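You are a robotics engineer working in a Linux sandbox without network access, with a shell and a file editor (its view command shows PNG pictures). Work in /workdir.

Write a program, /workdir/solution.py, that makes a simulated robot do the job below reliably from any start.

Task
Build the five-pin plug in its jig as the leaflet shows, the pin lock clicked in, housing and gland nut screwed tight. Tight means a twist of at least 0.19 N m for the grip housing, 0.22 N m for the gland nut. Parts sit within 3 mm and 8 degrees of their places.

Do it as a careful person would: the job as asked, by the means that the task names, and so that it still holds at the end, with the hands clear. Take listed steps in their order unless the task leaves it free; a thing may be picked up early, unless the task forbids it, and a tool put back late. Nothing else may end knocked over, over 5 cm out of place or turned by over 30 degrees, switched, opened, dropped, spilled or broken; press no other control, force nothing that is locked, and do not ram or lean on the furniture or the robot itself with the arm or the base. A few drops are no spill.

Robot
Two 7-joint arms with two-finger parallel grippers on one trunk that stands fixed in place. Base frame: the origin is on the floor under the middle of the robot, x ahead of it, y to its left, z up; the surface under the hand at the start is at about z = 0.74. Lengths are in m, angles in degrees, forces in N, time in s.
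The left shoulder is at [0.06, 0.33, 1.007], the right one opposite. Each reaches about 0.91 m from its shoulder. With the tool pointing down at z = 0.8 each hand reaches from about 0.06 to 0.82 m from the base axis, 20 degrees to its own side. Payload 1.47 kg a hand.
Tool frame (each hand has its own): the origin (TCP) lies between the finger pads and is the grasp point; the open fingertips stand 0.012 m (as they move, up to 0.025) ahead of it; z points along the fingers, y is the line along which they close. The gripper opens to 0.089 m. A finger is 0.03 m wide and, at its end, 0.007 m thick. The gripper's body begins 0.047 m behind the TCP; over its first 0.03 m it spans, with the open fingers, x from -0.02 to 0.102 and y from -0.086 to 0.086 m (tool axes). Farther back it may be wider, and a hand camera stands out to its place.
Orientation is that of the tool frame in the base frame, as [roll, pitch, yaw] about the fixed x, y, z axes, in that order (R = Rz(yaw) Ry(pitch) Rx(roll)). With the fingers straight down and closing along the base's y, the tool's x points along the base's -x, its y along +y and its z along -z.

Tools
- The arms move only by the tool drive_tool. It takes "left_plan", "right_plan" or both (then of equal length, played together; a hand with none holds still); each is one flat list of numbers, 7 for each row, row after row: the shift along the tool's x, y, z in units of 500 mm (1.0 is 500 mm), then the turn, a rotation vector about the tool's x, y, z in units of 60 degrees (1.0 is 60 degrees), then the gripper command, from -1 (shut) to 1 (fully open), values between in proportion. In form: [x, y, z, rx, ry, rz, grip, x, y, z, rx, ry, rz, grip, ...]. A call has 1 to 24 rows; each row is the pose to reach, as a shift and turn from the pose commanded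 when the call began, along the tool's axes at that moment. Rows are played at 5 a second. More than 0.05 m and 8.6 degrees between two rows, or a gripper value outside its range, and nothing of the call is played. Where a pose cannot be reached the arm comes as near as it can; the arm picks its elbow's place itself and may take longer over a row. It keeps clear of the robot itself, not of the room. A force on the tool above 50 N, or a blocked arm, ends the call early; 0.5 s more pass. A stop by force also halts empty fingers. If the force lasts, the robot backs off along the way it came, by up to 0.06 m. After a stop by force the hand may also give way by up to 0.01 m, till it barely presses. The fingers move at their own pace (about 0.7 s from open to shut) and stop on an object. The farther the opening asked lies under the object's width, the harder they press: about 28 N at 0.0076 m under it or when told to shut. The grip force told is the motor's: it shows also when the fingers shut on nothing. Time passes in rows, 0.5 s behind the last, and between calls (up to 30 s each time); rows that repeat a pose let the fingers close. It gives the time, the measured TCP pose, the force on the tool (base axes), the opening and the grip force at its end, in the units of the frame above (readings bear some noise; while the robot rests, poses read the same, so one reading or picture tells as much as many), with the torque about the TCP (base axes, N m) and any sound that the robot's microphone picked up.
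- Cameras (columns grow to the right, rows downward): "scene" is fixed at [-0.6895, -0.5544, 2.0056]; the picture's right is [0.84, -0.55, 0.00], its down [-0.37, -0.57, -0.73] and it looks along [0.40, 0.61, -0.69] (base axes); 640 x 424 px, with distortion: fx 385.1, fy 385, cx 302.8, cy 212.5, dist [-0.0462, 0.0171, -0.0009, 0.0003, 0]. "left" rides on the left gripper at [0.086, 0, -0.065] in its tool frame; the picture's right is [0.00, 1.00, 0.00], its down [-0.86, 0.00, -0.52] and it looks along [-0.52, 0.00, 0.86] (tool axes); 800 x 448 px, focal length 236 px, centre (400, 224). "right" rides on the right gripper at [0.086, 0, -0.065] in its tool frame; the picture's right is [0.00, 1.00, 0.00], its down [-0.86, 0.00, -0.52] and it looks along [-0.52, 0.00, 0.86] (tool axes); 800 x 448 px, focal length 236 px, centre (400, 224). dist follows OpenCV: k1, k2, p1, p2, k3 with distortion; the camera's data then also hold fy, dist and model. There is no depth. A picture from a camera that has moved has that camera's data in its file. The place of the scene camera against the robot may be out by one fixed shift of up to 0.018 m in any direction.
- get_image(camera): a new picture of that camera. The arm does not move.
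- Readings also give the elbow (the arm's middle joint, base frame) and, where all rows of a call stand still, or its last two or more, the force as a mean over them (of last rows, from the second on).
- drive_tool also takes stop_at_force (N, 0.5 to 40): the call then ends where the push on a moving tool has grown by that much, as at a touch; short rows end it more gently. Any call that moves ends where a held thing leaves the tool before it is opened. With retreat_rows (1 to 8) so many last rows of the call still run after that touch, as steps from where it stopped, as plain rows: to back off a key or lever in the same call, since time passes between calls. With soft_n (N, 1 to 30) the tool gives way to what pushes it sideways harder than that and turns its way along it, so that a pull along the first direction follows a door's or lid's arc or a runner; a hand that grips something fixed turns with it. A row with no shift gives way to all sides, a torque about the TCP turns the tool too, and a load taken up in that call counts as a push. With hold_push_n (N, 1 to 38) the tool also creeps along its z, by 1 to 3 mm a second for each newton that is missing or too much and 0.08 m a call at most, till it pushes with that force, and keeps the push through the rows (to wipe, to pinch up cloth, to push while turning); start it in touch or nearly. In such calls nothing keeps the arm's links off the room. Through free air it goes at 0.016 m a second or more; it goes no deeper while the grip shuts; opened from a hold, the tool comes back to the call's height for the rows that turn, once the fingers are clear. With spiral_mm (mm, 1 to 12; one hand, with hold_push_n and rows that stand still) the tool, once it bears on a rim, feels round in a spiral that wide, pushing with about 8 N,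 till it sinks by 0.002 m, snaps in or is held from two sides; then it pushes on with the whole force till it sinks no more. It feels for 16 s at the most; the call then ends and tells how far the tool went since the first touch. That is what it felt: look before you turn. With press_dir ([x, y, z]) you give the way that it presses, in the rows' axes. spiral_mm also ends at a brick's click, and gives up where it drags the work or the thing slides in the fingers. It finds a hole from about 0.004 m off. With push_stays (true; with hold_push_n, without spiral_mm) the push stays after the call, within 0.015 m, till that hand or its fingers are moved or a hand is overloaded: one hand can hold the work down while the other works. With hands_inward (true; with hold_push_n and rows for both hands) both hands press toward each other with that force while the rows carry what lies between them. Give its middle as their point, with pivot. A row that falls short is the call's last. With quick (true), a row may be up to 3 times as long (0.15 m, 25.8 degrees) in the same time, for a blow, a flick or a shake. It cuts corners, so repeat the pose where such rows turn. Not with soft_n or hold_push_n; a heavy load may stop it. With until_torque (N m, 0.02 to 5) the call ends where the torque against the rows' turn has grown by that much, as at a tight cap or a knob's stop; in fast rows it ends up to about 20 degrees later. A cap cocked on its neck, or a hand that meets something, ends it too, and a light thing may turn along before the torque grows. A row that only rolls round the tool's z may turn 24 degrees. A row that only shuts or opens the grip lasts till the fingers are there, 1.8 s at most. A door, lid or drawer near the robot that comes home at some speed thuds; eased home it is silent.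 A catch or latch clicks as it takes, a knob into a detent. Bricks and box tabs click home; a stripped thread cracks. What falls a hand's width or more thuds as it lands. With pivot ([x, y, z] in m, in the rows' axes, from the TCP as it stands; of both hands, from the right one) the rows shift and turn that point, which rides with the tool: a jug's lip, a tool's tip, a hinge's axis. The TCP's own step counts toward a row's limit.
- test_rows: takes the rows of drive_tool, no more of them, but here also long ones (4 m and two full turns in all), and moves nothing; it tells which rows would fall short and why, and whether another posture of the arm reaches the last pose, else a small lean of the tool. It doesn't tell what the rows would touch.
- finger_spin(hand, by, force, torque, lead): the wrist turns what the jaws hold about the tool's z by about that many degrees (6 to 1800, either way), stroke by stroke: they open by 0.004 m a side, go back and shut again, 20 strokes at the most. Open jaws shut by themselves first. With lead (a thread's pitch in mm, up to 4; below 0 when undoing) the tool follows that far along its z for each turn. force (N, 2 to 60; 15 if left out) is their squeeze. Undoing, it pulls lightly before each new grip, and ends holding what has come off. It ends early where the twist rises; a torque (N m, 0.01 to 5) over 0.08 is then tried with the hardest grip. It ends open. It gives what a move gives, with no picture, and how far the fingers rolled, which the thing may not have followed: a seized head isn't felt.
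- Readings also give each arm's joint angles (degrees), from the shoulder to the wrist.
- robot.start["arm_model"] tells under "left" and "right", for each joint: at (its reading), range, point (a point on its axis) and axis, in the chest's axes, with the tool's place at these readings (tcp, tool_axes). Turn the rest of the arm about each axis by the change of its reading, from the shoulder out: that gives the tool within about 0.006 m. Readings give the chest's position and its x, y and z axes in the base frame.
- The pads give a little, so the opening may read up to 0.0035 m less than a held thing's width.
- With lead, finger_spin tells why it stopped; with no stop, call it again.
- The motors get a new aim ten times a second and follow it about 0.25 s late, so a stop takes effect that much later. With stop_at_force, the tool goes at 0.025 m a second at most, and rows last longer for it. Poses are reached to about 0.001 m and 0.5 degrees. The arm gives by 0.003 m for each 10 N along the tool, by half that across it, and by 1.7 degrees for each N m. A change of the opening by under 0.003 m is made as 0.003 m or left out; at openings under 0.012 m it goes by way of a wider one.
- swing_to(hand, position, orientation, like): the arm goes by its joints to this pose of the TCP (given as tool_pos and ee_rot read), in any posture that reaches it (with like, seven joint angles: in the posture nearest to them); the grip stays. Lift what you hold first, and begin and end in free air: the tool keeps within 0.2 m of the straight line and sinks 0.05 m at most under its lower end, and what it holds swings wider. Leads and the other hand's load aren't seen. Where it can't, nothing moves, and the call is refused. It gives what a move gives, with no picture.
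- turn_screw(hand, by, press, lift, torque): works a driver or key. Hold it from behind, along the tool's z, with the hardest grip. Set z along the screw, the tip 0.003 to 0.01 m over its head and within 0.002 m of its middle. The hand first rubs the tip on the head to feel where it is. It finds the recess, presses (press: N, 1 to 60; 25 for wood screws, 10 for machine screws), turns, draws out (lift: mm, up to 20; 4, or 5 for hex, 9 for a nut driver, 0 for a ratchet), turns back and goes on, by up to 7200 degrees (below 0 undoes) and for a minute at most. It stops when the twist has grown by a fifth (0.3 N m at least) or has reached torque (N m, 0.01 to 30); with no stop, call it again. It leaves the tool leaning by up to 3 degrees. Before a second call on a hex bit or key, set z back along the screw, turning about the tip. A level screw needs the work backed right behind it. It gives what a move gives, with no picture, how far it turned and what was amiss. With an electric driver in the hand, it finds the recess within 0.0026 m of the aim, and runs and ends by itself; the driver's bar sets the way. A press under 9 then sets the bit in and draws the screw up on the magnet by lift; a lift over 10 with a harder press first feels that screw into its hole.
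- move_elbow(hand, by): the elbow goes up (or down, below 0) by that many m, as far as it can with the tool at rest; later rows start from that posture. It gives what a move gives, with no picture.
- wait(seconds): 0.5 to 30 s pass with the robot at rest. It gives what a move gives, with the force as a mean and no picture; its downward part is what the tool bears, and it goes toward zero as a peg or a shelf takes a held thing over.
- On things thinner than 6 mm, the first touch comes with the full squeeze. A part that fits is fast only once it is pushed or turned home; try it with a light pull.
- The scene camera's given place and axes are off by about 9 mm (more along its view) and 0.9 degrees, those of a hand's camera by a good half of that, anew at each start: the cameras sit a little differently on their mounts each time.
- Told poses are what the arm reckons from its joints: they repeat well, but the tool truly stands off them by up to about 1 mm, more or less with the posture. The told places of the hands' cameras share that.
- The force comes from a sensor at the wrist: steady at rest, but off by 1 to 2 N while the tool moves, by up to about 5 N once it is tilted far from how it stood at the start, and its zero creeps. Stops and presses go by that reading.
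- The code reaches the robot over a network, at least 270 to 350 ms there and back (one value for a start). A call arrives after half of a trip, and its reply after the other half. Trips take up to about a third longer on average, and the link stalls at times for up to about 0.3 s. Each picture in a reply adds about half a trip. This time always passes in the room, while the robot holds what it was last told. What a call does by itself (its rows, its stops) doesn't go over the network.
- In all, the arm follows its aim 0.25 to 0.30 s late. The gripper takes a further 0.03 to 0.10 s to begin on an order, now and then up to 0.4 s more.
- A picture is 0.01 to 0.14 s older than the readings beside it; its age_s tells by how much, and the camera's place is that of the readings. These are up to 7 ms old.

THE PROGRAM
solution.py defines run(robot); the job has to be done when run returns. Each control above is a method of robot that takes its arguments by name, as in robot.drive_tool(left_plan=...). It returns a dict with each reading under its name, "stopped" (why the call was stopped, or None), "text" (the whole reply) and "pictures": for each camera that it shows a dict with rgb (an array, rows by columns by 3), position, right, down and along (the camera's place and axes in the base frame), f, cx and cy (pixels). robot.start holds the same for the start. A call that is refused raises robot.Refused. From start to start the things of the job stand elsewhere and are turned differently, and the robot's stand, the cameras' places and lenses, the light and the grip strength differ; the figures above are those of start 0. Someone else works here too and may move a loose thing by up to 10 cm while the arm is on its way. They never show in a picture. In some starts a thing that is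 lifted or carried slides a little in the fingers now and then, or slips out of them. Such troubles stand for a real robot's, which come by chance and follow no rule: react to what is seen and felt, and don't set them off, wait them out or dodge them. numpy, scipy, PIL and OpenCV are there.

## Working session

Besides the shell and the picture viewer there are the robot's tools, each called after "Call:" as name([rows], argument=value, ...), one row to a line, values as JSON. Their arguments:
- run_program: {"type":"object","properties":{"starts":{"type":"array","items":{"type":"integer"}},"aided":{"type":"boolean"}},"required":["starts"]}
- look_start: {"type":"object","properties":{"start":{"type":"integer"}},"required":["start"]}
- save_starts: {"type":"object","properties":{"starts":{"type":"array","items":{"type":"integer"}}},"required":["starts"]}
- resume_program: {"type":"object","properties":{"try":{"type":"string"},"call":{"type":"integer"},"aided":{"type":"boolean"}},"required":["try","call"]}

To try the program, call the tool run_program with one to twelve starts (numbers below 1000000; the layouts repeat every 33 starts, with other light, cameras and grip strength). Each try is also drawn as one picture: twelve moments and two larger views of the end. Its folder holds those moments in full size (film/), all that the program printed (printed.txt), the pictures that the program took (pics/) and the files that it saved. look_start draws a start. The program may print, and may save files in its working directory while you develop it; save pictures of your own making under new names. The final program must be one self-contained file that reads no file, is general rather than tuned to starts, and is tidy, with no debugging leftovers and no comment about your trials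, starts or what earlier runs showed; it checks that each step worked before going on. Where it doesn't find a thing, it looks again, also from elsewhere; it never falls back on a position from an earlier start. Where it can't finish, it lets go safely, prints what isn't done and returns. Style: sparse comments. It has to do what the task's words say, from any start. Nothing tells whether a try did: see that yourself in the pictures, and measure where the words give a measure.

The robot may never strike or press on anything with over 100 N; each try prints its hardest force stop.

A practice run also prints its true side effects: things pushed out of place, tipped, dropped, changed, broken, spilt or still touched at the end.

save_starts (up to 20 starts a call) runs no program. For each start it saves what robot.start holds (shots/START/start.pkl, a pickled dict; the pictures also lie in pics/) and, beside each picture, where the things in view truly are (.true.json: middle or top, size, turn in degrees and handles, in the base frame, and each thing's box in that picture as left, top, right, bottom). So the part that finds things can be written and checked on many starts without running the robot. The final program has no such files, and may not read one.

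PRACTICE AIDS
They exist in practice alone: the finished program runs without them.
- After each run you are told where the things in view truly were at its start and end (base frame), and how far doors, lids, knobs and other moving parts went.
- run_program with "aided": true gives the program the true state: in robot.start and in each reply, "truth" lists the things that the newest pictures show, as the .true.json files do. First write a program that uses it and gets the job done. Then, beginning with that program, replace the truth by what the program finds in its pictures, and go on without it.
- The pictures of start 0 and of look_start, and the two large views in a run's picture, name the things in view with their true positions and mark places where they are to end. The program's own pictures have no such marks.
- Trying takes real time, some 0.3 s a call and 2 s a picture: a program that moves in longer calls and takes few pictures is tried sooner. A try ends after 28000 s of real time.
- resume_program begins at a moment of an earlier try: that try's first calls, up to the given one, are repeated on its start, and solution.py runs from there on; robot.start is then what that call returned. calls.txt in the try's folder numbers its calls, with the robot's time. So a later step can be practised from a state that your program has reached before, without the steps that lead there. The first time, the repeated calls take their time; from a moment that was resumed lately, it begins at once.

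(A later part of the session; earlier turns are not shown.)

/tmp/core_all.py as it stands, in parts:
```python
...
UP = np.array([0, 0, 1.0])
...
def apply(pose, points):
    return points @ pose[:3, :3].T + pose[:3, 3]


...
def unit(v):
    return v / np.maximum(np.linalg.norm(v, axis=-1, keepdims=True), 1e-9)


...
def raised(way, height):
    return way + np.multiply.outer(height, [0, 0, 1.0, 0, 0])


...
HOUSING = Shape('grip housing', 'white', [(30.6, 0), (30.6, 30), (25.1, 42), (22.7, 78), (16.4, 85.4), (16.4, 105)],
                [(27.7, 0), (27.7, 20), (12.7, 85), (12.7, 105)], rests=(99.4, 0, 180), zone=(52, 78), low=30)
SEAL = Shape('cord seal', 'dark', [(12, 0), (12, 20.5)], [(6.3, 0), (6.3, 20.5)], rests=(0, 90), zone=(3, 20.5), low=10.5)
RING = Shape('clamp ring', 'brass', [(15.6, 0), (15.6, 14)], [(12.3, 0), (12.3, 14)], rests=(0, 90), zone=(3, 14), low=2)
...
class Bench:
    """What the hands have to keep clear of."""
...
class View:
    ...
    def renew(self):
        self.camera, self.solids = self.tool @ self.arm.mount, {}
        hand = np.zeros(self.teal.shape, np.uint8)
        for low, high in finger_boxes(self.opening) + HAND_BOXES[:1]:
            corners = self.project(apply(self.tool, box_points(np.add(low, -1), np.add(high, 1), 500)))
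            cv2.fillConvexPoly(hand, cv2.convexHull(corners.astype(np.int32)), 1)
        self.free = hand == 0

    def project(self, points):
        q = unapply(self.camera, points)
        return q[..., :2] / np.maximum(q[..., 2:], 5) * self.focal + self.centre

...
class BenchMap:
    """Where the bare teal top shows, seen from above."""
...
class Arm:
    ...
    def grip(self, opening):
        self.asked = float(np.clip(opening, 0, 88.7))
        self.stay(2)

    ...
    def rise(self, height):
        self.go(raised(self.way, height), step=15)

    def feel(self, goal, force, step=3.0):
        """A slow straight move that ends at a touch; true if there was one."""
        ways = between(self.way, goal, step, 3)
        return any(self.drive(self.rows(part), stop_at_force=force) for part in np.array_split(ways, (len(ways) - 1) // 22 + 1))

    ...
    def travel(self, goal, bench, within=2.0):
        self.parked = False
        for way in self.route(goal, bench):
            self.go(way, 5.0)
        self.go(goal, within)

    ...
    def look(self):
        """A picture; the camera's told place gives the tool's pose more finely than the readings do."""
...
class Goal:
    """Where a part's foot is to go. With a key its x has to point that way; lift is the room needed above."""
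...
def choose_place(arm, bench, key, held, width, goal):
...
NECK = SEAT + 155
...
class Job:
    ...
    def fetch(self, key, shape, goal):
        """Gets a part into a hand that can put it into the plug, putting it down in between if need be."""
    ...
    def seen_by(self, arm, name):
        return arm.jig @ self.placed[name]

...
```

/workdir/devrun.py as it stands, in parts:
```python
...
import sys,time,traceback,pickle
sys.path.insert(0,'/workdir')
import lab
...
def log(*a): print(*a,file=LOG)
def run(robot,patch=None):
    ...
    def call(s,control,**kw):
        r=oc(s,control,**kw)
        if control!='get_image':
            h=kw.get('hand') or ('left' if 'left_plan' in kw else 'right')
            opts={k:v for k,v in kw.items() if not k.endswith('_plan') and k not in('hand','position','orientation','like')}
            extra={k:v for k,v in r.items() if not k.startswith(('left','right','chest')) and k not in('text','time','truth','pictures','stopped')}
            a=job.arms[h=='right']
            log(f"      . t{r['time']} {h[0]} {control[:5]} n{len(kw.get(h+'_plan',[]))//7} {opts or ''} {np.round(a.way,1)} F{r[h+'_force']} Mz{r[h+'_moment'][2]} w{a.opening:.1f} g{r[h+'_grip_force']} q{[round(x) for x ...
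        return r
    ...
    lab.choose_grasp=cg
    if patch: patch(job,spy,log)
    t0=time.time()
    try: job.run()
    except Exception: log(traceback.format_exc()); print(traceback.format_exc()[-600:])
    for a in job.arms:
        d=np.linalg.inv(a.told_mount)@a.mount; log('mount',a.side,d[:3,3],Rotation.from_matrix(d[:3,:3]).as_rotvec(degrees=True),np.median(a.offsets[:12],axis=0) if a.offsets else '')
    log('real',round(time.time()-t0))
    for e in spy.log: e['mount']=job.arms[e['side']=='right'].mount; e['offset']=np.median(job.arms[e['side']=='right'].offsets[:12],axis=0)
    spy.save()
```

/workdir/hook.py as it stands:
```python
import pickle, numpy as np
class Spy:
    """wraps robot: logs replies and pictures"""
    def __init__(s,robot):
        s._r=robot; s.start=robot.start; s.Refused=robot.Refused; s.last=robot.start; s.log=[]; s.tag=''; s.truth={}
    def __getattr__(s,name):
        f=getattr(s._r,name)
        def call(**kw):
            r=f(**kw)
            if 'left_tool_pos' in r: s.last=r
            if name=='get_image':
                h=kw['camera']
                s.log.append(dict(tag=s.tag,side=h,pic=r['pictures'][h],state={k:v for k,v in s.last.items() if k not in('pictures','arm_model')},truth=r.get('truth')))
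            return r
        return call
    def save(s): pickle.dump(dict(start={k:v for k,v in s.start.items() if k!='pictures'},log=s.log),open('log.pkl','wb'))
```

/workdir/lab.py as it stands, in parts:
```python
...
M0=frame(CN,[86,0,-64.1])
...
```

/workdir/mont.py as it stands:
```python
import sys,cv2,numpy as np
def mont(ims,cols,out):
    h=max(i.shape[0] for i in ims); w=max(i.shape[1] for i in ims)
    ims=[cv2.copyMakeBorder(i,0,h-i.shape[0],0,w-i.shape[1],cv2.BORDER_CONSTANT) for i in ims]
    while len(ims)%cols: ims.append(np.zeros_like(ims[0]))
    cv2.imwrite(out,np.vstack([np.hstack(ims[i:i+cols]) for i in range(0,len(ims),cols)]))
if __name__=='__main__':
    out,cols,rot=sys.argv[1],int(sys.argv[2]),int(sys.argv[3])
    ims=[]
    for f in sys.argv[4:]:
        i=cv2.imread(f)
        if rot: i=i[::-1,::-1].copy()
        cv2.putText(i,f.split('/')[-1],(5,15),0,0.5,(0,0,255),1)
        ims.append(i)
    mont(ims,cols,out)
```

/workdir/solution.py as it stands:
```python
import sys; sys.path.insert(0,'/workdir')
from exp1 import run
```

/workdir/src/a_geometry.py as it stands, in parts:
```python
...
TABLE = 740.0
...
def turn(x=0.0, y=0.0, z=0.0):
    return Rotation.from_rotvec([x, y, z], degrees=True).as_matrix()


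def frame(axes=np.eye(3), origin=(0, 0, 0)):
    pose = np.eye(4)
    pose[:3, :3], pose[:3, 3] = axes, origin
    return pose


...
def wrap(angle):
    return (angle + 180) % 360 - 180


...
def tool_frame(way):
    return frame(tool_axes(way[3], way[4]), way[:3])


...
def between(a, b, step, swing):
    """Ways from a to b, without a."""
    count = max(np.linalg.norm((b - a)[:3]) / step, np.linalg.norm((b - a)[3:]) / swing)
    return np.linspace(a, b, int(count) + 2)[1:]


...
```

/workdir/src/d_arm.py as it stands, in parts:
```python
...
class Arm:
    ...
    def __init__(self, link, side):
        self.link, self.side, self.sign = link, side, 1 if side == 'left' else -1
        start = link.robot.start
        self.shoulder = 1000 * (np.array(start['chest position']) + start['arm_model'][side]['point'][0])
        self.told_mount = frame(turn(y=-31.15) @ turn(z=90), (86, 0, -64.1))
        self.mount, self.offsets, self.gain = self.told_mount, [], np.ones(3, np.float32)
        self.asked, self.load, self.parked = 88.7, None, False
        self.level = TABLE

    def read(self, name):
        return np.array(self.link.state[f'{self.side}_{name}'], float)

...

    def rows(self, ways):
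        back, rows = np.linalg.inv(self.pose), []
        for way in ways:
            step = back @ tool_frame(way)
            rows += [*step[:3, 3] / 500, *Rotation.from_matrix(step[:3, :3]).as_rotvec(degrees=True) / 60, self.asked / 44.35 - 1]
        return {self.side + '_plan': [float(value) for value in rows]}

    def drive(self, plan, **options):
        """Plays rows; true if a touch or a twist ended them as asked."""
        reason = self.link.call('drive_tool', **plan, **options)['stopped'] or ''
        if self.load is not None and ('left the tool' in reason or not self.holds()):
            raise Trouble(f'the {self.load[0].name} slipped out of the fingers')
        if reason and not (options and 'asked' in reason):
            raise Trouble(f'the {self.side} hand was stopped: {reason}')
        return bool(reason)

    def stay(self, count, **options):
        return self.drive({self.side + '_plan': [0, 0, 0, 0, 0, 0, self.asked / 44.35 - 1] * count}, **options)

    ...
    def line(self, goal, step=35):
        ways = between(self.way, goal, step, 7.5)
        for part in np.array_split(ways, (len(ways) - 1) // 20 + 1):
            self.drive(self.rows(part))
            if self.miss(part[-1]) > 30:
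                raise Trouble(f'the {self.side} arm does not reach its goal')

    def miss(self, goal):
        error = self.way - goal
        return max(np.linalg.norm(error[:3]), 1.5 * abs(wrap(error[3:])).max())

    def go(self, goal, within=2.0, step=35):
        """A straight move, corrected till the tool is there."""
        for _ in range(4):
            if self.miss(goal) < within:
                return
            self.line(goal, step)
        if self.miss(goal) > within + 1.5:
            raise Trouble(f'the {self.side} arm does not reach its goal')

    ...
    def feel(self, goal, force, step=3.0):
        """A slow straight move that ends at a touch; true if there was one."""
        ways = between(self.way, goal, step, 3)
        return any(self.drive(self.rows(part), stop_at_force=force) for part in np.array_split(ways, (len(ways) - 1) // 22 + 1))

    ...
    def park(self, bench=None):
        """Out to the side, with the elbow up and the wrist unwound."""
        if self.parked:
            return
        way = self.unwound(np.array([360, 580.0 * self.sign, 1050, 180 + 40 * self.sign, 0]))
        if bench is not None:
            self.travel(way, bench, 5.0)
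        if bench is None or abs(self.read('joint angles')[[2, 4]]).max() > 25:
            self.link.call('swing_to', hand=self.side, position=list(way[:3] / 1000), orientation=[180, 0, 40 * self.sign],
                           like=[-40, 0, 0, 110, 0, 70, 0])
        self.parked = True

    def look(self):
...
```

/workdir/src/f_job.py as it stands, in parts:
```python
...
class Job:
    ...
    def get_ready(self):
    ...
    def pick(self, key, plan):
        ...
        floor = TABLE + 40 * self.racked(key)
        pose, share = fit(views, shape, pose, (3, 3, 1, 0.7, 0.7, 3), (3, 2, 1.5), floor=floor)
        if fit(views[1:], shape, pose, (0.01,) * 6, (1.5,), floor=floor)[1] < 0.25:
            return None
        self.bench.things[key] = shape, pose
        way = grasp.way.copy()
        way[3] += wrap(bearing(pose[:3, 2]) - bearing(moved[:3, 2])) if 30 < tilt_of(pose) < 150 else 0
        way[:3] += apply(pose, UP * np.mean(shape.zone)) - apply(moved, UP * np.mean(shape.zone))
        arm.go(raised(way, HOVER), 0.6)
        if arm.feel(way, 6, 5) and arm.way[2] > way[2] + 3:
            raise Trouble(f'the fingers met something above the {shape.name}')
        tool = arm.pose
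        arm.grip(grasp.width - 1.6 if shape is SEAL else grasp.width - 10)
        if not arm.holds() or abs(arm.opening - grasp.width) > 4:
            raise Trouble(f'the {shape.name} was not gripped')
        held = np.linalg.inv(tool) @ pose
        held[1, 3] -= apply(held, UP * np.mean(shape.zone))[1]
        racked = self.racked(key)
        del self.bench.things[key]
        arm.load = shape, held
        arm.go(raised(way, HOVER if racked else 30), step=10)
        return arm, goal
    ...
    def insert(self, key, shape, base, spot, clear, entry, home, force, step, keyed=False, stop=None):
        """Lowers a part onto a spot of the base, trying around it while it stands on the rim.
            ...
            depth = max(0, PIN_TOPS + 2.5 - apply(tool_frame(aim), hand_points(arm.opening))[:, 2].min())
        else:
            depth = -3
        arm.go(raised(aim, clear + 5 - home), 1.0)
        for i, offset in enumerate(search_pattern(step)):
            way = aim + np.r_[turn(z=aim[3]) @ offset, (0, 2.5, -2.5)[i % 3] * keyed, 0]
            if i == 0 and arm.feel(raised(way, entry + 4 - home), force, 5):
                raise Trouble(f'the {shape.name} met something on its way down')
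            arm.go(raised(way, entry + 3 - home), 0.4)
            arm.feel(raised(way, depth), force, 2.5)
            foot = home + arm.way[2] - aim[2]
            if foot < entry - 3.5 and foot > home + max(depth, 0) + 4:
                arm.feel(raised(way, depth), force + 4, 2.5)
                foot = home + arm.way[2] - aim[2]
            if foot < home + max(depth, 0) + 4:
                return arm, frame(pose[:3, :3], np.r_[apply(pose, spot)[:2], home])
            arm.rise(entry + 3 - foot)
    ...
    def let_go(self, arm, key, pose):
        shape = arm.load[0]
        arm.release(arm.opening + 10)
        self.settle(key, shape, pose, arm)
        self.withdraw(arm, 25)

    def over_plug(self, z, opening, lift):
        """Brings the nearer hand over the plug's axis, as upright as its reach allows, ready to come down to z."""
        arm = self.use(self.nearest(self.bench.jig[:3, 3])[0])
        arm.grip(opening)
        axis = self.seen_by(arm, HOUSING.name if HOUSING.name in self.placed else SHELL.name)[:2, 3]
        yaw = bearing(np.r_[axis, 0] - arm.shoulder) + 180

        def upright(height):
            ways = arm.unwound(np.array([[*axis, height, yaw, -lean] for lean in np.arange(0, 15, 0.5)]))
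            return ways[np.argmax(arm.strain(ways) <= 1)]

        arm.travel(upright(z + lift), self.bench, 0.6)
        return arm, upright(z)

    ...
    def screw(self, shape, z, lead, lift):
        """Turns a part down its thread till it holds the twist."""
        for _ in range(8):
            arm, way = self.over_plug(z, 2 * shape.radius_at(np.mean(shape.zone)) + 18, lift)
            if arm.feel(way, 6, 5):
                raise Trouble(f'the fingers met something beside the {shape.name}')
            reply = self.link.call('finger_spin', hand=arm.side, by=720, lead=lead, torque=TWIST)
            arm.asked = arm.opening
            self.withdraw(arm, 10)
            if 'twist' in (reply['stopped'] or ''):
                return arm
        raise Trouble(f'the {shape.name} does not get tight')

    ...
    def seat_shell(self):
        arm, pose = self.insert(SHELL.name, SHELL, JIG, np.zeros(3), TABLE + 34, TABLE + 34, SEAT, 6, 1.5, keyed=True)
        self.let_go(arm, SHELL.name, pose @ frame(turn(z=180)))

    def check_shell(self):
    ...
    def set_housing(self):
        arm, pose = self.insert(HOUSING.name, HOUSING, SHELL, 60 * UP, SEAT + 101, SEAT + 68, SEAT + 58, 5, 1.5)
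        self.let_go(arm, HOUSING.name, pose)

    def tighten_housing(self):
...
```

```bash
cd /workdir; python - <<'E'
import re
p='src/d_arm.py'; s=open(p).read()
s=s.replace("""        self.asked, self.load, self.parked = 88.7, None, False
        self.level = TABLE
""","""        self.asked, self.load, self.parked = 88.7, None, False
        self.aim = self.pose
""")
s=s.replace("""    def rows(self, ways):
        back, rows = np.linalg.inv(self.pose), []
        for way in ways:
            step = back @ tool_frame(way)
            rows += [*step[:3, 3] / 500, *Rotation.from_matrix(step[:3, :3]).as_rotvec(degrees=True) / 60, self.asked / 44.35 - 1]
        return {self.side + '_plan': [float(value) for value in rows]}

    def drive(self, plan, **options):
        \"\"\"Plays rows; true if a touch or a twist ended them as asked.\"\"\"
        reason = self.link.call('drive_tool', **plan, **options)['stopped'] or ''
""","""    def commanded(self):
        \"\"\"The pose from which rows count: the last one asked for, as far as the readings bear it out.\"\"\"
        pose = self.pose
        swing = rotation_of(self.aim[:3, :3] @ pose[:3, :3].T)
        shift = self.aim[:3, 3] - pose[:3, 3]
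        if abs(shift).max() > 2 or abs(swing).max() > 2:
            return pose
        return frame(turn(*np.clip(swing, -0.35, 0.35)) @ pose[:3, :3], pose[:3, 3] + np.clip(shift, -0.65, 0.65))

    def drive(self, poses, **options):
        \"\"\"Plays rows; true if a touch or a twist ended them as asked.\"\"\"
        back, rows = np.linalg.inv(self.commanded()), []
        for step in back @ poses:
            rows += [*step[:3, 3] / 500, *rotation_of(step[:3, :3]) / 60, self.asked / 44.35 - 1]
        reason = self.link.call('drive_tool', **{self.side + '_plan': list(map(float, rows))}, **options)['stopped'] or ''
        self.aim = self.pose if reason else poses[-1]
""")
s=s.replace("""        return self.drive({self.side + '_plan': [0, 0, 0, 0, 0, 0, self.asked / 44.35 - 1] * count}, **options)""","""        return self.drive([self.commanded()] * count, **options)""")
s=s.replace("self.drive(self.rows(part))","self.drive([tool_frame(way) for way in part])")
s=s.replace("""        return any(self.drive(self.rows(part), stop_at_force=force) for part in np.array_split(ways, (len(ways) - 1) // 22 + 1))""",
"""        return any(self.drive([tool_frame(way) for way in part], stop_at_force=force)
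                   for part in np.array_split(ways, (len(ways) - 1) // 22 + 1))""")
s=s.replace("""        ways = between(self.way, goal, step, 3)
""","""        start = self.way
        ways = between(np.where(abs(goal - start) < 1, goal, start), goal, step, 3)
""")
s=s.replace("""        return max(np.linalg.norm(error[:3]), 1.5 * abs(wrap(error[3:])).max())""","""        return max(abs(error[:3]).max(), 1.5 * abs(wrap(error[3:])).max())""")
s=s.replace("""        for _ in range(4):
            if self.miss(goal) < within:
                return
            self.line(goal, step)
""","""        for attempt in range(4):
            if self.miss(goal) < within and (attempt or within > 1):
                return
            self.line(goal, step)
""")
open(p,'w').write(s)
p='src/a_geometry.py'; s=open(p).read()
s=s.replace("""def frame(axes""","""def rotation_of(axes):
    return Rotation.from_matrix(axes).as_rotvec(degrees=True)


def frame(axes""")
open(p,'w').write(s)
p='src/f_job.py'; s=open(p).read()
s=s.replace("HOVER), 0.6)","HOVER), 0.8)").replace("home), 0.4)","home), 0.8)").replace("self.bench, 0.6)","self.bench, 0.8)")
open(p,'w').write(s)
E
cat > devstate.py <<'E'
import pickle
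def save(job,name):
    pickle.dump(dict(arms=[{k:v for k,v in a.__dict__.items() if k not in('link','load')} for a in job.arms],
        bench=(job.bench.jig,job.bench.rack,job.bench.leaflet,{k:(s.name,p) for k,(s,p) in job.bench.things.items()}),
        map=job.map.__dict__,rest={k:v for k,v in job.__dict__.items() if k not in('link','arms','bench','map','steps','run')}),open(f'/workdir/v/{name}.pkl','wb'))
def load(job,name):
    import lab
    D=pickle.load(open(f'/workdir/v/{name}.pkl','rb'))
    for a,d in zip(job.arms,D['arms']): a.__dict__.update(d); a.aim=a.pose
    N=dict(lab.NAMES); N['earth pin']=lab.EARTH
    job.bench=lab.Bench(*D['bench'][:3]); job.bench.things={k:(N[n],p) for k,(n,p) in D['bench'][3].items()}
    job.map=lab.BenchMap.__new__(lab.BenchMap); job.map.__dict__.update(D['map']); job.__dict__.update(D['rest'])
E
cat > exp2.py <<'E'
import sys; sys.path.insert(0,'/workdir')
import devrun,devstate
from lab import *
def patch(job,spy,log):
    def go():
        job.get_ready(); job.seat_shell(); job.check_shell(); job.set_housing(); job.tighten_housing()
        devstate.save(job,'st_housing')
    job.run=go
def run(robot): devrun.run(robot,patch)
E
echo "import sys; sys.path.insert(0,'/workdir')
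from exp2 import run" > solution.py
python - <<'E'
import re
s=open('/workdir/devrun.py').read()
s=s.replace("not k.startswith(('left','right','chest'))","not k.startswith(('left','right','chest','stopped'))").replace("{(r['stopped'] or '')[:110]}","{(r['stopped'] or '').replace('the force on the tool changed by as much as was asked','TOUCH')[:110]}").replace(""" q{[round(x) for x in r[h+'_joint angles']]}""",""" q{','.join(str(round(x)) for x in r[h+'_joint angles'])}""")
s=s.replace("np.median(job.arms[e['side']=='right'].offsets[:12],axis=0)","np.median(job.arms[e['side']=='right'].offsets[:12] or [np.zeros(3)],axis=0)")
open('/workdir/devrun.py','w').write(s)
E
```

```text
(no output)
```

Call:
run_program(starts=[2], aided=true)

```text
start 2: the program ran to its end; ended at 354 s after 163 calls; force stops 0; side effects: none; picture: runs/017_start2/film.png
truly, at the start (base frame, m): front shell middle [0.49, 0.266, 0.774], turned 89.0 degrees; brass pin middle [0.7, 0.32, 0.783], turned -90.0 degrees; brass pin middle [0.7, 0.29, 0.783], turned -90.0 degrees; green-banded earth pin middle [0.7, 0.26, 0.785], turned -90.0 degrees; brass pin middle [0.7, 0.23, 0.783], turned -90.0 degrees; brass pin middle [0.7, 0.2, 0.783], turned -90.0 degrees; cord seal middle [0.528, 0.014, 0.75], turned 87.0 degrees; clamp ring middle [0.519, -0.122, 0.747], turned -135.0 degrees; pin lock middle [0.595, -0.211, 0.76], turned 35.0 degrees; grip housing middle [0.678, -0.062, 0.766], turned 21.0 degrees; gland nut middle [0.719, 0.08, 0.756], turned 155.0 degrees
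truly, at the end (base frame, m): front shell middle [0.628, 0.05, 0.786], turned -88.0 degrees; green-banded earth pin middle [0.7, 0.26, 0.785], turned -90.0 degrees; cord seal middle [0.528, 0.014, 0.75], turned 87.0 degrees; clamp ring middle [0.519, -0.122, 0.747], turned -135.0 degrees; pin lock middle [0.595, -0.211, 0.76], turned 35.0 degrees; grip housing middle [0.63, 0.05, 0.855], turned -135.0 degrees; gland nut middle [0.719, 0.08, 0.756], turned 155.0 degrees; leaflet middle [0.91, -0.076, 0.873], turned -93.0 degrees; scrap tray middle [0.64, -0.63, 0.755], turned -90.0 degrees
```

```bash
cd /workdir; tail -3 runs/017_start2/calls.txt | cut -c1-200; awk '/=========== grip housing/{f=1} f' runs/017_start2/dev.txt | grep -v "fit " | cut -c1-200 | tail -75
```

```text
161 348.2 s get_image
162 353.2 s drive_tool
163 353.5 s get_image
    grasp grip housing: ('right', array([ 495.7,   -7.6,  773.3, -150.1,    0. ]), np.float64(1.4), array([440., 100., 775.]), 99.4) 0.2s
      . t190.9 r drive n2  [ 495.6   -7.7  828.1 -150.2   -0.5] F[-0.1, 0.3, -0.1] Mz0.0 w63.2 g0.1 q-3,31,44,110,-28,50,26  
      . t193.8 r drive n10  [497.6 -16.7 864.5 -79.8  -0.3] F[0.1, 0.3, -0.1] Mz0.0 w63.2 g0.0 q-16,34,60,108,-35,58,-41  
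    grasp grip housing: None 0.0s
    grasp grip housing: None 0.0s
    grasp grip housing: None 0.0s
    grasp grip housing: ('right', array([ 500.3,  -16.3,  773.4, -153.6,    0. ]), np.float64(1.1), array([440., 100., 775.]), 99.4) 0.0s
      . t195.7 r drive n2  [497.3 -16.4 864.5 -79.9  -0.3] F[-0.1, 0.3, 0.0] Mz0.0 w63.2 g0.1 q-16,34,60,108,-35,58,-41  
      . t198.6 r drive n10  [ 500.3  -16.6  818.8 -153.8   -0.3] F[0.0, 0.0, 0.3] Mz0.01 w63.2 g0.0 q-3,31,42,110,-28,49,28  
      . t200.2 r drive n1  [ 500.   -16.4  818.7 -153.6   -0.3] F[-0.1, 0.0, 0.4] Mz0.01 w63.2 g0.0 q-3,31,42,110,-28,49,28  
      . t203.1 r drive n10 {'stop_at_force': 6} [ 500.1  -16.   772.9 -153.6   -0.3] F[-0.2, 0.1, 0.3] Mz0.01 w63.2 g0.0 q0,36,38,111,-32,44,30  
      . t205.1 r drive n2  [ 500.2  -16.   773.2 -153.6   -0.3] F[-0.1, 0.1, 0.5] Mz0.01 w46.8 g27.2 q0,36,38,111,-32,44,30  
      . t206.8 r drive n4  [ 500.2  -15.7  803.6 -153.5   -0.1] F[-0.4, -0.1, -0.5] Mz0.01 w46.8 g27.7 q-3,34,42,110,-30,48,29  
  > t206.8 put_down grip housing [440. 100. 775.] tilt 99.4
      . t208.7 r drive n5  [ 495.1  131.8  803.  -150.1   -0.5] F[-0.1, -0.2, -1.0] Mz0.01 w46.8 g27.4 q20,49,38,83,-33,59,35  
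      . t209.8 r drive n1  [ 494.5  132.   797.9 -150.1   -0.5] F[-0.4, 0.3, -0.5] Mz0.01 w46.8 g27.4 q20,49,38,83,-33,58,35  
  > t209.8 in_hand 
      . t211.4 r drive n1  [ 495.   132.3  788.3 -150.1   -0.6] F[0.0, 0.2, -0.7] Mz0.01 w46.8 g27.4 q20,50,37,83,-34,57,35  
      . t213.7 r drive n8 {'stop_at_force': 3} [ 495.3  132.6  773.1 -150.1   -0.5] F[-0.5, 0.1, 0.4] Mz0.01 w46.8 g27.4 q21,52,36,83,-34,56,36  stopped in row 7 (right hand): TOUCH; the commanded pos
      . t215.2 r drive n2  [ 495.3  132.6  773.1 -150.1   -0.5] F[-0.2, 0.0, 0.2] Mz0.01 w58.9 g0.0 q21,52,36,83,-34,56,36  
      . t216.6 r drive n3  [ 494.5  131.9  818.3 -150.1   -0.5] F[0.0, 0.0, -0.2] Mz0.02 w58.9 g0.0 q20,47,38,83,-31,60,34  
  > t216.6 pick grip housing [440. 101. 775.] tilt 99
    grasp grip housing: ('left', array([ 499.8,  135.2,  771.7, -149.9,   35. ]), np.float64(11.7), array([420., -20., 740.]), 0) 0.2s
      . t219.5 r drive n8  [ 378.2    6.7 1009.  -150.1   -0.6] F[0.2, -0.1, -0.2] Mz0.01 w58.9 g0.0 q-5,-5,50,114,4,69,14  
      . t223.8 r drive n17  [ 362.  -581.6 1048.9 -219.6    0.1] F[0.0, 0.3, 0.4] Mz0.02 w58.9 g0.0 q-39,-17,-1,121,0,76,0  
      . t225.3 l drive n2  [ 359.3  579.5 1048.7 -139.6    0.2] F[-0.3, -0.2, 0.5] Mz0.0 w62.3 g0.1 q-61,-18,18,121,6,77,-5  
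      . t229.4 l drive n15  [ 490.9  137.7  864.2 -219.7    0.1] F[0.1, 0.4, 0.1] Mz-0.01 w62.3 g0.1 q-27,14,53,125,-14,48,-5  
    grasp grip housing: ('left', array([ 505.1,  138.9,  771.5, -147.1,   35. ]), np.float64(11.7), array([420., -20., 740.]), 0) 0.2s
      . t231.4 l drive n2  [ 490.7  138.   864.2 -219.7    0.1] F[-0.3, 0.4, 0.2] Mz-0.01 w62.3 g0.0 q-27,13,53,125,-14,48,-5  
      . t234.5 l drive n11  [ 505.4  138.8  816.5 -146.8   35.3] F[1.7, -0.9, 2.6] Mz-0.17 w62.3 g0.1 q-19,39,37,100,4,72,48  
      . t236.1 l drive n1  [ 504.5  139.4  815.4 -146.9   35.2] F[2.0, -0.4, 2.4] Mz-0.13 w62.3 g0.0 q-19,39,37,100,4,71,48  
      . t238.8 l drive n9 {'stop_at_force': 6} [ 504.4  139.1  770.6 -146.9   35.2] F[2.1, -0.7, 2.4] Mz-0.16 w62.3 g0.0 q-17,43,35,101,2,66,47  
      . t240.2 l drive n2  [ 504.7  139.4  770.6 -146.9   35.3] F[2.5, -0.6, 2.5] Mz-0.16 w47.7 g23.0 q-17,43,35,101,2,66,47  
      . t241.9 l drive n4  [ 504.4  139.4  801.1 -146.9   35.2] F[2.0, -0.6, 1.9] Mz-0.16 w47.7 g22.9 q-18,40,36,101,4,70,47  
  > t241.9 put_down grip housing [420. -20. 740.] tilt 0
      . t244.3 l drive n6  [ 414.3  -24.4  864.  -149.8    0.2] F[-0.3, 0.3, -0.5] Mz0.01 w47.7 g22.5 q8,17,40,118,-14,50,85  
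      . t246.9 l drive n9  [ 415.   -24.7  834.7 -149.4  -64. ] F[-4.3, 3.3, -1.0] Mz-0.69 w47.7 g23.0 q47,32,24,116,-76,83,147  
  > t246.9 in_hand 
      . t248.6 l drive n1  [ 414.   -24.1  823.7 -149.9  -63.8] F[-3.8, 3.4, -0.9] Mz-0.67 w47.7 g23.1 q47,33,24,116,-76,82,148  
      . t250.8 l drive n8 {'stop_at_force': 3} [ 413.4  -24.3  809.8 -150.   -63.8] F[-4.2, 3.2, -0.1] Mz-0.65 w47.7 g23.0 q48,35,23,115,-77,82,150  stopped in row 7 (left hand): TOUCH; the commanded 
      . t252.3 l drive n2  [ 413.4  -24.3  809.8 -150.   -63.8] F[-3.9, 3.3, -0.3] Mz-0.66 w59.5 g0.0 q48,35,23,115,-77,82,150  
      . t254.0 l drive n4  [ 378.6  -44.9  829.8 -150.   -63.9] F[-3.5, 3.0, 0.1] Mz-0.59 w59.5 g0.1 q51,34,26,114,-73,86,149  
  > t254.0 pick grip housing [420. -21. 740.] tilt 0
    grasp grip housing: ('left', array([ 419.9,  -20.5,  813.8, -220. ,    0. ]), np.float64(0.1), array([631.,  50., 810.]), 0.0) 0.5s
      . t255.8 l drive n2  [ 378.4  -44.5  829.4 -150.1  -64. ] F[-3.6, 3.1, -0.1] Mz-0.6 w62.9 g0.1 q51,34,26,114,-73,86,148  
      . t258.6 l drive n9  [ 413.3  -24.9  905.7 -150.1    0.1] F[0.1, 0.0, 0.6] Mz-0.02 w62.9 g0.0 q12,12,35,116,-8,55,81  
    grasp grip housing: ('left', array([ 420.3,  -19.9,  813.4, -220. ,    0. ]), np.float64(0.4), array([631.,  50., 810.]), 0.0) 0.3s
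      . t260.8 l drive n2  [ 413.3  -24.8  905.4 -150.     0.1] F[0.2, -0.1, 0.6] Mz-0.02 w62.9 g0.0 q12,12,35,116,-8,55,81  
      . t263.6 l drive n10  [ 420.   -20.2  858.2 -220.2    0.1] F[0.3, 0.2, 0.4] Mz0.0 w62.9 g0.1 q4,19,43,118,-17,50,16  
      . t265.2 l drive n1  [ 420.1  -20.3  857.5 -220.     0.1] F[0.2, 0.1, 0.4] Mz0.0 w62.9 g0.1 q4,19,43,118,-17,49,16  
      . t268.1 l drive n10 {'stop_at_force': 6} [ 419.7  -20.2  812.7 -220.     0.1] F[0.2, 0.1, 0.0] Mz-0.02 w62.9 g0.0 q6,24,40,120,-22,44,20  
      . t269.6 l drive n2  [ 419.6  -20.2  812.7 -220.     0.1] F[0.4, 0.2, 0.8] Mz-0.01 w48.4 g24.3 q6,24,40,120,-22,44,20  
      . t271.0 l drive n3  [ 419.7  -20.2  842.9 -220.     0.1] F[0.4, 0.0, 0.0] Mz-0.02 w48.4 g24.5 q5,20,42,119,-18,47,17  
      . t273.6 l drive n7  [ 631.    50.4  941.  -219.9    0.7] F[0.0, -0.2, -0.4] Mz-0.03 w48.4 g23.6 q5,39,33,71,-21,76,-3  
  > t273.6 in_hand 
      . t275.2 l drive n1  [ 631.2   49.3  932.5 -219.9    0.8] F[0.4, 0.0, -0.5] Mz-0.01 w48.4 g24.6 q5,40,33,72,-21,75,-3  
      . t277.5 l drive n7 {'stop_at_force': 5} [ 631.3   50.   897.8 -219.9    0.8] F[0.1, 0.2, 0.1] Mz-0.02 w48.4 g24.8 q4,42,34,76,-23,71,-1  
      . t278.5 l drive n1  [ 631.5   50.   897.  -219.9    0.8] F[0.1, 0.2, -0.1] Mz-0.01 w48.4 g24.1 q4,42,34,76,-23,70,-1  
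      . t280.8 l drive n7 {'stop_at_force': 5} [ 631.6   49.6  883.1 -219.9    0.7] F[-0.9, 0.6, 3.6] Mz-0.01 w48.4 g24.3 q4,42,33,77,-24,69,-1  
      . t282.7 l drive n2  [ 631.6   49.6  883.1 -219.9    0.7] F[0.3, 0.0, 0.5] Mz-0.01 w58.3 g0.1 q4,42,33,77,-24,69,-1  
      . t284.0 l drive n2  [ 631.1   49.4  907.1 -219.9    0.6] F[0.1, 0.0, -0.1] Mz-0.01 w58.3 g0.1 q4,41,34,75,-23,72,-2  
  > t284.0 screw 
      . t285.4 l drive n2  [ 631.3   49.2  906.1 -219.9    0.7] F[0.3, -0.1, -0.1] Mz0.0 w65.7 g0.0 q4,41,34,75,-23,72,-2  
      . t286.9 l drive n2  [ 630.8   49.2  944.  -206.2    0.2] F[-0.2, 0.0, 0.1] Mz-0.02 w65.7 g0.1 q6,39,32,72,-20,75,10  
      . t288.0 l drive n1  [ 630.8   49.2  943.7 -206.2    0.2] F[-0.1, 0.2, 0.1] Mz-0.01 w65.7 g0.0 q6,39,32,72,-20,75,10  
      . t291.2 l drive n12 {'stop_at_force': 6} [ 631.2   49.6  882.7 -206.2    0.3] F[0.5, -0.2, 0.1] Mz0.0 w65.7 g0.1 q5,41,30,78,-21,67,12  
      . t343.0 l finge n0 {'by': 720, 'lead': 4, 'torque': 0.32} [ 632.4   49.8  876.6 -328.7    0.4] F[-0.2, 0.0, 0.3] Mz-0.02 w71.3 g0.1 q2,42,35,78,-25,66,-109 {'fingers rolled': 668.0, 'strokes': 
      . t344.1 l drive n1  [ 632.2   50.5  887.1 -328.7    0.3] F[0.3, 0.1, 0.3] Mz-0.01 w71.3 g0.1 q2,42,35,78,-25,68,-109  
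  > t344.1 examine 
      . t345.4 l drive n2  [ 632.1   50.3  886.9 -328.7    0.4] F[0.4, -0.1, 0.2] Mz-0.01 w71.3 g0.0 q2,42,35,78,-25,68,-109  
      . t347.9 l drive n7  [ 631.8   58.1  972.3 -279.8   -0.2] F[0.1, 0.7, 0.4] Mz-0.02 w71.3 g0.1 q7,36,28,70,-16,78,-66  
      . t353.2 l drive n19  [ 625.1   45.2  972.5 -139.9    0.1] F[0.3, 0.0, 0.2] Mz-0.01 w71.3 g0.1 q24,33,4,70,-2,76,68  
mount left [-0.47 -4.15  3.34] [ 0.09 -0.46  0.15] [ 0.27  0.38 -0.02]
mount right [-0.34 -2.93 -4.45] [-0.04 -0.15  0.66] [ 0.57 -0.92 -0.  ]
real 132
```

```bash
cd /workdir; grep -o "stopped in row 7 (right.*" -m1 -r runs/017_start2/calls.txt; cat > exp2.py <<'E'
import sys; sys.path.insert(0,'/workdir')
import devrun,devstate
from lab import *
def patch(job,spy,log):
    def tr(name):
        t=[t for t in spy.log[-1]['truth'] if t['name']==name]
        return (t[0]['centre'],t[0]['tilt'],t[0].get('size')) if t else None
    def go():
        devstate.load(job,'st_housing')
        L=job.arms[0]
        base=job.seen_by(L,HOUSING.name)
        goal=Goal(np.r_[apply(base,105*UP)[:2],NECK-10],lift=20)
        arm=job.fetch(SEAL.name,SEAL,goal)
        way,_=choose_place(arm,job.bench,SEAL.name,arm.load[1],arm.opening,goal)
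        arm.travel(raised(way,24),job.bench)
        log('STATE',job.link.state.keys())
        devstate.save(job,'st_seal'); pickle.dump((arm.load[1],way),open('/workdir/v/held.pkl','wb'))
        for g in (22.4,19,15,0):
            arm.grip(g); arm.look(); log('GRIP',g,arm.opening,tr('cord seal'))
        for f in (3,6,10,15):
            arm.feel(raised(way,0),f,2); log('TEXT',job.link.state['text'][-400:]); arm.look(); log('PUSH',f,arm.way[2]-way[2],tr('cord seal'))
        arm.rise(15); arm.look()
    job.run=go
def run(robot): devrun.run(robot,patch)
E
```

```text
(no output)
```

Call:
resume_program(try="017_start2", call=162, aided=true)

```text
start 2: the program ran to its end; ended at 400 s after 32 calls; force stops 0; side effects: plug seal is still touched; picture: runs/018_start2/film.png
truly, at the start (base frame, m): front shell middle [0.49, 0.266, 0.774], turned 89.0 degrees; brass pin middle [0.7, 0.32, 0.783], turned -90.0 degrees; brass pin middle [0.7, 0.29, 0.783], turned -90.0 degrees; green-banded earth pin middle [0.7, 0.26, 0.785], turned -90.0 degrees; brass pin middle [0.7, 0.23, 0.783], turned -90.0 degrees; brass pin middle [0.7, 0.2, 0.783], turned -90.0 degrees; cord seal middle [0.528, 0.014, 0.75], turned 87.0 degrees; clamp ring middle [0.519, -0.122, 0.747], turned -135.0 degrees; pin lock middle [0.595, -0.211, 0.76], turned 35.0 degrees; grip housing middle [0.678, -0.062, 0.766], turned 21.0 degrees; gland nut middle [0.719, 0.08, 0.756], turned 155.0 degrees
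truly, at the end (base frame, m): front shell middle [0.628, 0.05, 0.786], turned -89.0 degrees; brass pin middle [0.7, 0.32, 0.783], turned -90.0 degrees; brass pin middle [0.7, 0.29, 0.783], turned -90.0 degrees; green-banded earth pin middle [0.7, 0.26, 0.785], turned -90.0 degrees; brass pin middle [0.7, 0.23, 0.783], turned -90.0 degrees; brass pin middle [0.7, 0.2, 0.783], turned -90.0 degrees; cord seal middle [0.631, 0.05, 0.923], turned 87.0 degrees; clamp ring middle [0.519, -0.122, 0.747], turned -135.0 degrees; pin lock middle [0.595, -0.211, 0.76], turned 35.0 degrees; grip housing middle [0.63, 0.05, 0.855], turned -136.0 degrees; gland nut middle [0.719, 0.08, 0.756], turned 155.0 degrees; leaflet middle [0.91, -0.076, 0.873], turned -93.0 degrees; scrap tray middle [0.64, -0.63, 0.755], turned -90.0 degrees
```

```bash
cd /workdir; awk '/STATE/{f=1} f' runs/018_start2/dev.txt | grep -v "fit " | cut -c1-600 | head -70; cat >> lab.py <<'E'
def crop(v,p,r=45,size=400):
    p=np.array(p,float); c=v.project(p); d=np.linalg.norm(v.camera[:3,3]-p); k=size/(2*r*v.focal/d)
    A=np.array([[k,0,size/2-k*c[0]],[0,k,size/2-k*c[1]]])
    im=cv2.warpAffine(v.rgb[:,:,::-1].copy(),A,(size,size),flags=cv2.INTER_CUBIC); return (255*(im/255.)**0.6).astype(np.uint8)[::-1,::-1]
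def sheet(ims,cols,name='v/m.png'):
    ims=list(ims)+[0*ims[0]]*(-len(ims)%cols)
    cv2.imwrite(name,np.vstack([np.hstack(ims[i:i+cols]) for i in range(0,len(ims),cols)]))
def loadm(path):
    V=load(path); D=pickle.load(open(path+'/log.pkl','rb'))
    for v,e in zip(V,D['log']):
        v.arm.mount=e['mount']@np.linalg.inv(Arm_told)@Arm_told; v.tool=v.tool@M0@np.linalg.inv(Arm_told); v.tool[:3,3]+=e['offset']; v.renew(); v.fits=e.get('fits',[])
    return V
Arm_told=frame(turn(y=-31.15) @ turn(z=90), (86, 0, -64.1))
E
python - <<'E'
import sys; sys.path.insert(0,'/workdir')
from lab import *
V=loadm('runs/018_start2')
sheet([crop(v,apply(v.tool,np.array([0,0,25.])),28,300) for v in V[2:10]],4)
E
```

```text
STATE dict_keys(['stopped', 'text', 'time', 'left_tool_pos', 'left_ee_rot', 'left_force', 'left_moment', 'left_width', 'left_grip_force', 'left_joint angles', 'left_elbow', 'right_tool_pos', 'right_ee_rot', 'right_force', 'right_moment', 'right_width', 'right_grip_force', 'right_joint angles', 'right_elbow', "left joints allow a turn about the tool's z of", 'chest position', 'chest axes', 'truth', 'pictures'])
      . t381.1 l drive n2  [ 630.6   50.4  956.9 -209.8    0.1] F[0.1, 0.1, 0.4] Mz-0.02 w23.2 g2.8 q17,35,13,71,-8,75,1  
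GRIP 22.4 23.2 ([0.63, 0.05, 0.931], 0, [0.024, 0.024, 0.021])
      . t383.1 l drive n2  [ 630.6   50.4  956.9 -209.8    0.1] F[0.2, 0.0, 0.3] Mz-0.02 w22.0 g11.4 q17,35,13,71,-8,75,1  
GRIP 19 22.0 ([0.63, 0.05, 0.931], 0, [0.024, 0.024, 0.021])
      . t385.6 l drive n2  [ 630.6   50.4  956.9 -209.8    0.1] F[0.1, 0.0, 0.1] Mz-0.02 w21.1 g18.4 q17,35,13,71,-8,75,1  
GRIP 15 21.1 ([0.63, 0.05, 0.931], 0, [0.024, 0.024, 0.021])
      . t387.4 l drive n2  [ 630.6   50.4  956.9 -209.8    0.1] F[0.1, 0.0, 0.3] Mz-0.02 w20.5 g25.6 q17,35,13,71,-8,75,1  
GRIP 0 20.5 ([0.63, 0.05, 0.931], 0, [0.024, 0.024, 0.021])
      . t391.6 l drive n13 {'stop_at_force': 3} [ 630.8   49.8  933.4 -209.8    0.1] F[0.1, 0.1, 0.5] Mz-0.01 w20.5 g25.3 q17,36,13,74,-8,72,1  stopped in row 13 (left hand): TOUCH; the commanded pose now lies on the row's line, as far along as the tool 
TEXT 16.7, -1.1, 120.6, -0.1, 76.2, 0.0]
right_elbow: [0.0329, -0.31, 1.303]
left joints allow a turn about the tool's z of: [190.0, -190.0]
chest position: [0.0001, -0.0, 1.0069]
chest axes: [[1.0, 0.0, 0.0], [0.0, 1.0, 0.0], [0.0, 0.0, 1.0]]
stopped in row 13 (left hand): the force on the tool changed by as much as was asked; the commanded pose now lies on the row's line, as far along as the tool got
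PUSH 3 1.0708648822497935 ([0.63, 0.05, 0.908], 0, [0.024, 0.024, 0.021])
      . t393.1 l drive n1 {'stop_at_force': 6} [ 630.6   50.5  933.6 -210.3    0.4] F[0.3, -0.6, 2.2] Mz-0.02 w20.5 g25.1 q17,36,13,73,-8,72,0  
TEXT e_rot: [-179.8, 0.1, -39.6]
right_force: [0.1, 0.1, 0.1]
right_moment: [-0.02, 0.02, 0.01]
right_width: 0.0589
right_grip_force: 0.0
right_joint angles: [-38.6, -16.7, -1.1, 120.6, -0.1, 76.2, 0.0]
right_elbow: [0.0329, -0.31, 1.303]
left joints allow a turn about the tool's z of: [190.0, -190.0]
chest position: [0.0001, -0.0, 1.0069]
chest axes: [[1.0, 0.0, 0.0], [0.0, 1.0, 0.0], [0.0, 0.0, 1.0]]
PUSH 6 1.270864882249839 ([0.63, 0.051, 0.908], 0, [0.024, 0.024, 0.021])
      . t394.9 l drive n1 {'stop_at_force': 10} [ 630.2   50.8  933.6 -210.3    0.3] F[0.2, -0.9, 3.7] Mz-0.05 w20.5 g25.5 q17,36,13,74,-8,72,0  
TEXT t: [-179.8, 0.1, -39.6]
right_force: [0.1, 0.0, 0.1]
right_moment: [0.01, 0.02, 0.01]
right_width: 0.0589
right_grip_force: 0.1
right_joint angles: [-38.6, -16.6, -1.1, 120.6, -0.1, 76.2, 0.0]
right_elbow: [0.0329, -0.31, 1.303]
left joints allow a turn about the tool's z of: [190.0, -190.0]
chest position: [-0.0, -0.0, 1.0069]
chest axes: [[1.0, 0.0, 0.0001], [0.0, 1.0, 0.0], [-0.0001, 0.0, 1.0]]
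PUSH 10 1.270864882249839 ([0.629, 0.051, 0.908], 0, [0.024, 0.024, 0.021])
      . t396.5 l drive n1 {'stop_at_force': 15} [ 630.5   50.5  933.5 -210.3    0.4] F[0.3, -0.8, 3.8] Mz-0.03 w20.5 g24.9 q17,36,13,73,-8,72,0  
TEXT : [-179.8, 0.1, -39.6]
right_force: [0.1, 0.1, 0.0]
right_moment: [-0.02, 0.01, 0.01]
right_width: 0.0589
right_grip_force: 0.0
right_joint angles: [-38.6, -16.7, -1.1, 120.6, -0.1, 76.2, 0.0]
right_elbow: [0.0329, -0.31, 1.303]
left joints allow a turn about the tool's z of: [190.0, -190.0]
chest position: [-0.0, -0.0, 1.0069]
chest axes: [[1.0, 0.0, 0.0001], [0.0, 1.0, 0.0], [-0.0001, 0.0, 1.0]]
PUSH 15 1.1708648822498162 ([0.629, 0.051, 0.908], 0, [0.024, 0.024, 0.021])
      . t398.2 l drive n2  [ 629.2   51.1  946.4 -210.3    0.6] F[0.6, 0.0, 0.5] Mz-0.02 w20.5 g25.6 q17,35,13,72,-8,74,0  
      . t399.3 l drive n1  [ 631.8   50.4  948.3 -210.3    0.6] F[0.2, 0.1, 0.3] Mz-0.01 w20.5 g25.4 q17,36,13,70,-8,75,0  
mount left [-0.47 -4.15  3.34] [ 0.09 -0.46  0.15] [ 0.27  0.38 -0.02]
mount right [-0.34 -2.93 -4.45] [-0.04 -0.15  0.66] [ 0.57 -0.92 -0.  ]
real 26
```

View /workdir/v/m.png

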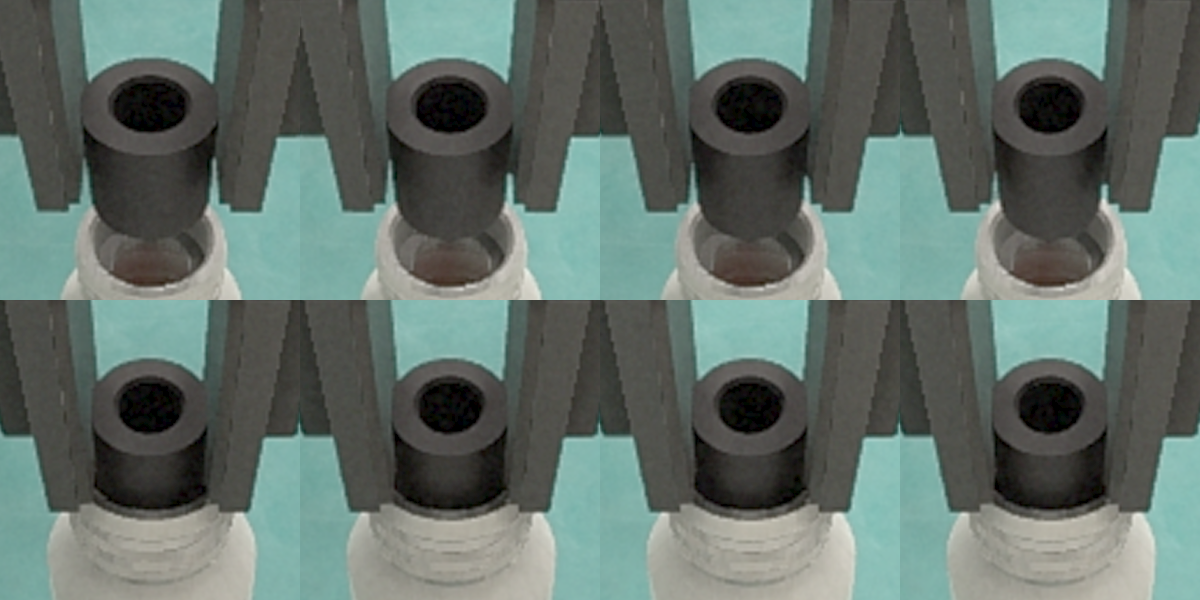

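```bash
cd /workdir; python - <<'E'
p='src/d_arm.py'; s=open(p).read()
a=s.index("    def commanded(self):"); b=s.index("        if self.load is not None and ('left the tool'")
s=s[:a]+'''    def reckon(self, slack):
        """Keeps the pose from which rows count (the last one asked for) in line with the readings."""
        pose = self.pose
        swing, shift = rotation_of(self.aim[:3, :3] @ pose[:3, :3].T), self.aim[:3, 3] - pose[:3, 3]
        if abs(shift).max() > 4 or abs(swing).max() > 2:
            slack = 0
        self.aim = frame(turn(*np.clip(swing, -slack / 2, slack / 2)) @ pose[:3, :3], pose[:3, 3] + np.clip(shift, -slack, slack))

    def drive(self, poses, **options):
        """Plays rows; true if a touch or a twist ended them as asked."""
        rows = []
        for step in np.linalg.inv(self.aim) @ poses:
            rows += [*step[:3, 3] / 500, *rotation_of(step[:3, :3]) / 60, self.asked / 44.35 - 1]
        reason = self.link.call('drive_tool', **{self.side + '_plan': list(map(float, rows))}, **options)['stopped'] or ''
        line, self.aim = unit(poses[-1][:3, 3] - self.aim[:3, 3]), poses[-1].copy()
        if reason:
            self.aim[:3, 3] += line * (line @ (self.pose[:3, 3] - self.aim[:3, 3]))
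        self.reckon(4)
'''+s[b:]
s=s.replace("self.drive([self.commanded()] * count","self.drive([self.aim] * count")
s=s.replace("""            self.drive([tool_frame(way) for way in part])
""","""            self.drive([tool_frame(way) for way in part])
            self.reckon(0.7)
""")
s=s.replace("""                           like=[-40, 0, 0, 110, 0, 70, 0])
""","""                           like=[-40, 0, 0, 110, 0, 70, 0])
            self.reckon(0)
""")
open(p,'w').write(s)
p='src/f_job.py'; s=open(p).read()
s=s.replace("arm.grip(grasp.width - 1.6 if shape is SEAL else grasp.width - 10)","arm.grip(grasp.width - 10)")
s=s.replace("abs(arm.opening - grasp.width) > 4:","not -5.5 < arm.opening - grasp.width < 3:")
s=s.replace("            arm.asked = arm.opening\n","            arm.asked = arm.opening\n            arm.reckon(0)\n")
open(p,'w').write(s)
E
cat > exp2.py <<'E'
import sys; sys.path.insert(0,'/workdir')
import devrun,devstate
from lab import *
def patch(job,spy,log):
    def tr(name):
        t=[t for t in spy.log[-1]['truth'] if t['name']==name]
        return (t[0]['centre'],t[0]['tilt']) if t else None
    def trials(shape,home,entry,offs,force=4):
        L=job.arms[0]
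        base=job.seen_by(L,HOUSING.name)
        goal=Goal(np.r_[apply(base,105*UP)[:2],home],lift=20)
        arm=job.fetch(shape.name,shape,goal)
        way,_=choose_place(arm,job.bench,shape.name,arm.load[1],arm.opening,goal)
        arm.travel(raised(way,entry-home+12),job.bench)
        for dx,dy in offs:
            w=way+np.r_[turn(z=way[3])@[dx,dy,0],0,0]
            arm.go(raised(w,entry-home+4),0.8); e=turn(z=-way[3])@(arm.way-way)[:3]
            t=arm.feel(raised(w,-1),force,2.5); e2=turn(z=-way[3])@(arm.way-way)[:3]
            F=arm.read('force')
            arm.look(); log('TRY',shape.name,(dx,dy),np.round(e[:2],1),np.round(e2,1),t,F,tr(shape.name),tr('cord seal') if shape is not SEAL else '')
            if (dx,dy)!=offs[-1]: arm.go(raised(w,entry-home+4),2,10)
        return arm,way
    def go():
        devstate.load(job,'st_housing')
        offs=[(x,0) for x in(-3,-2,-1,1,2,3)]+[(0,y) for y in(-3,-2,-1,1,2,3)]+[(0,0)]
        arm,way=trials(SEAL,NECK-10,NECK,offs)
        job.let_go(arm,SEAL.name,arm.pose@arm.load[1]); arm.look(); log('TRY end',tr('cord seal'))
        offs=[(x,0) for x in(-3,-2,-1,1,2,3)]+[(0,y) for y in(-3,-2,-1,1,2,3)]+[(0,0)]
        arm,way=trials(RING,NECK,NECK+11,offs)
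    job.run=go
def run(robot): devrun.run(robot,patch)
E
```

```text
(no output)
```

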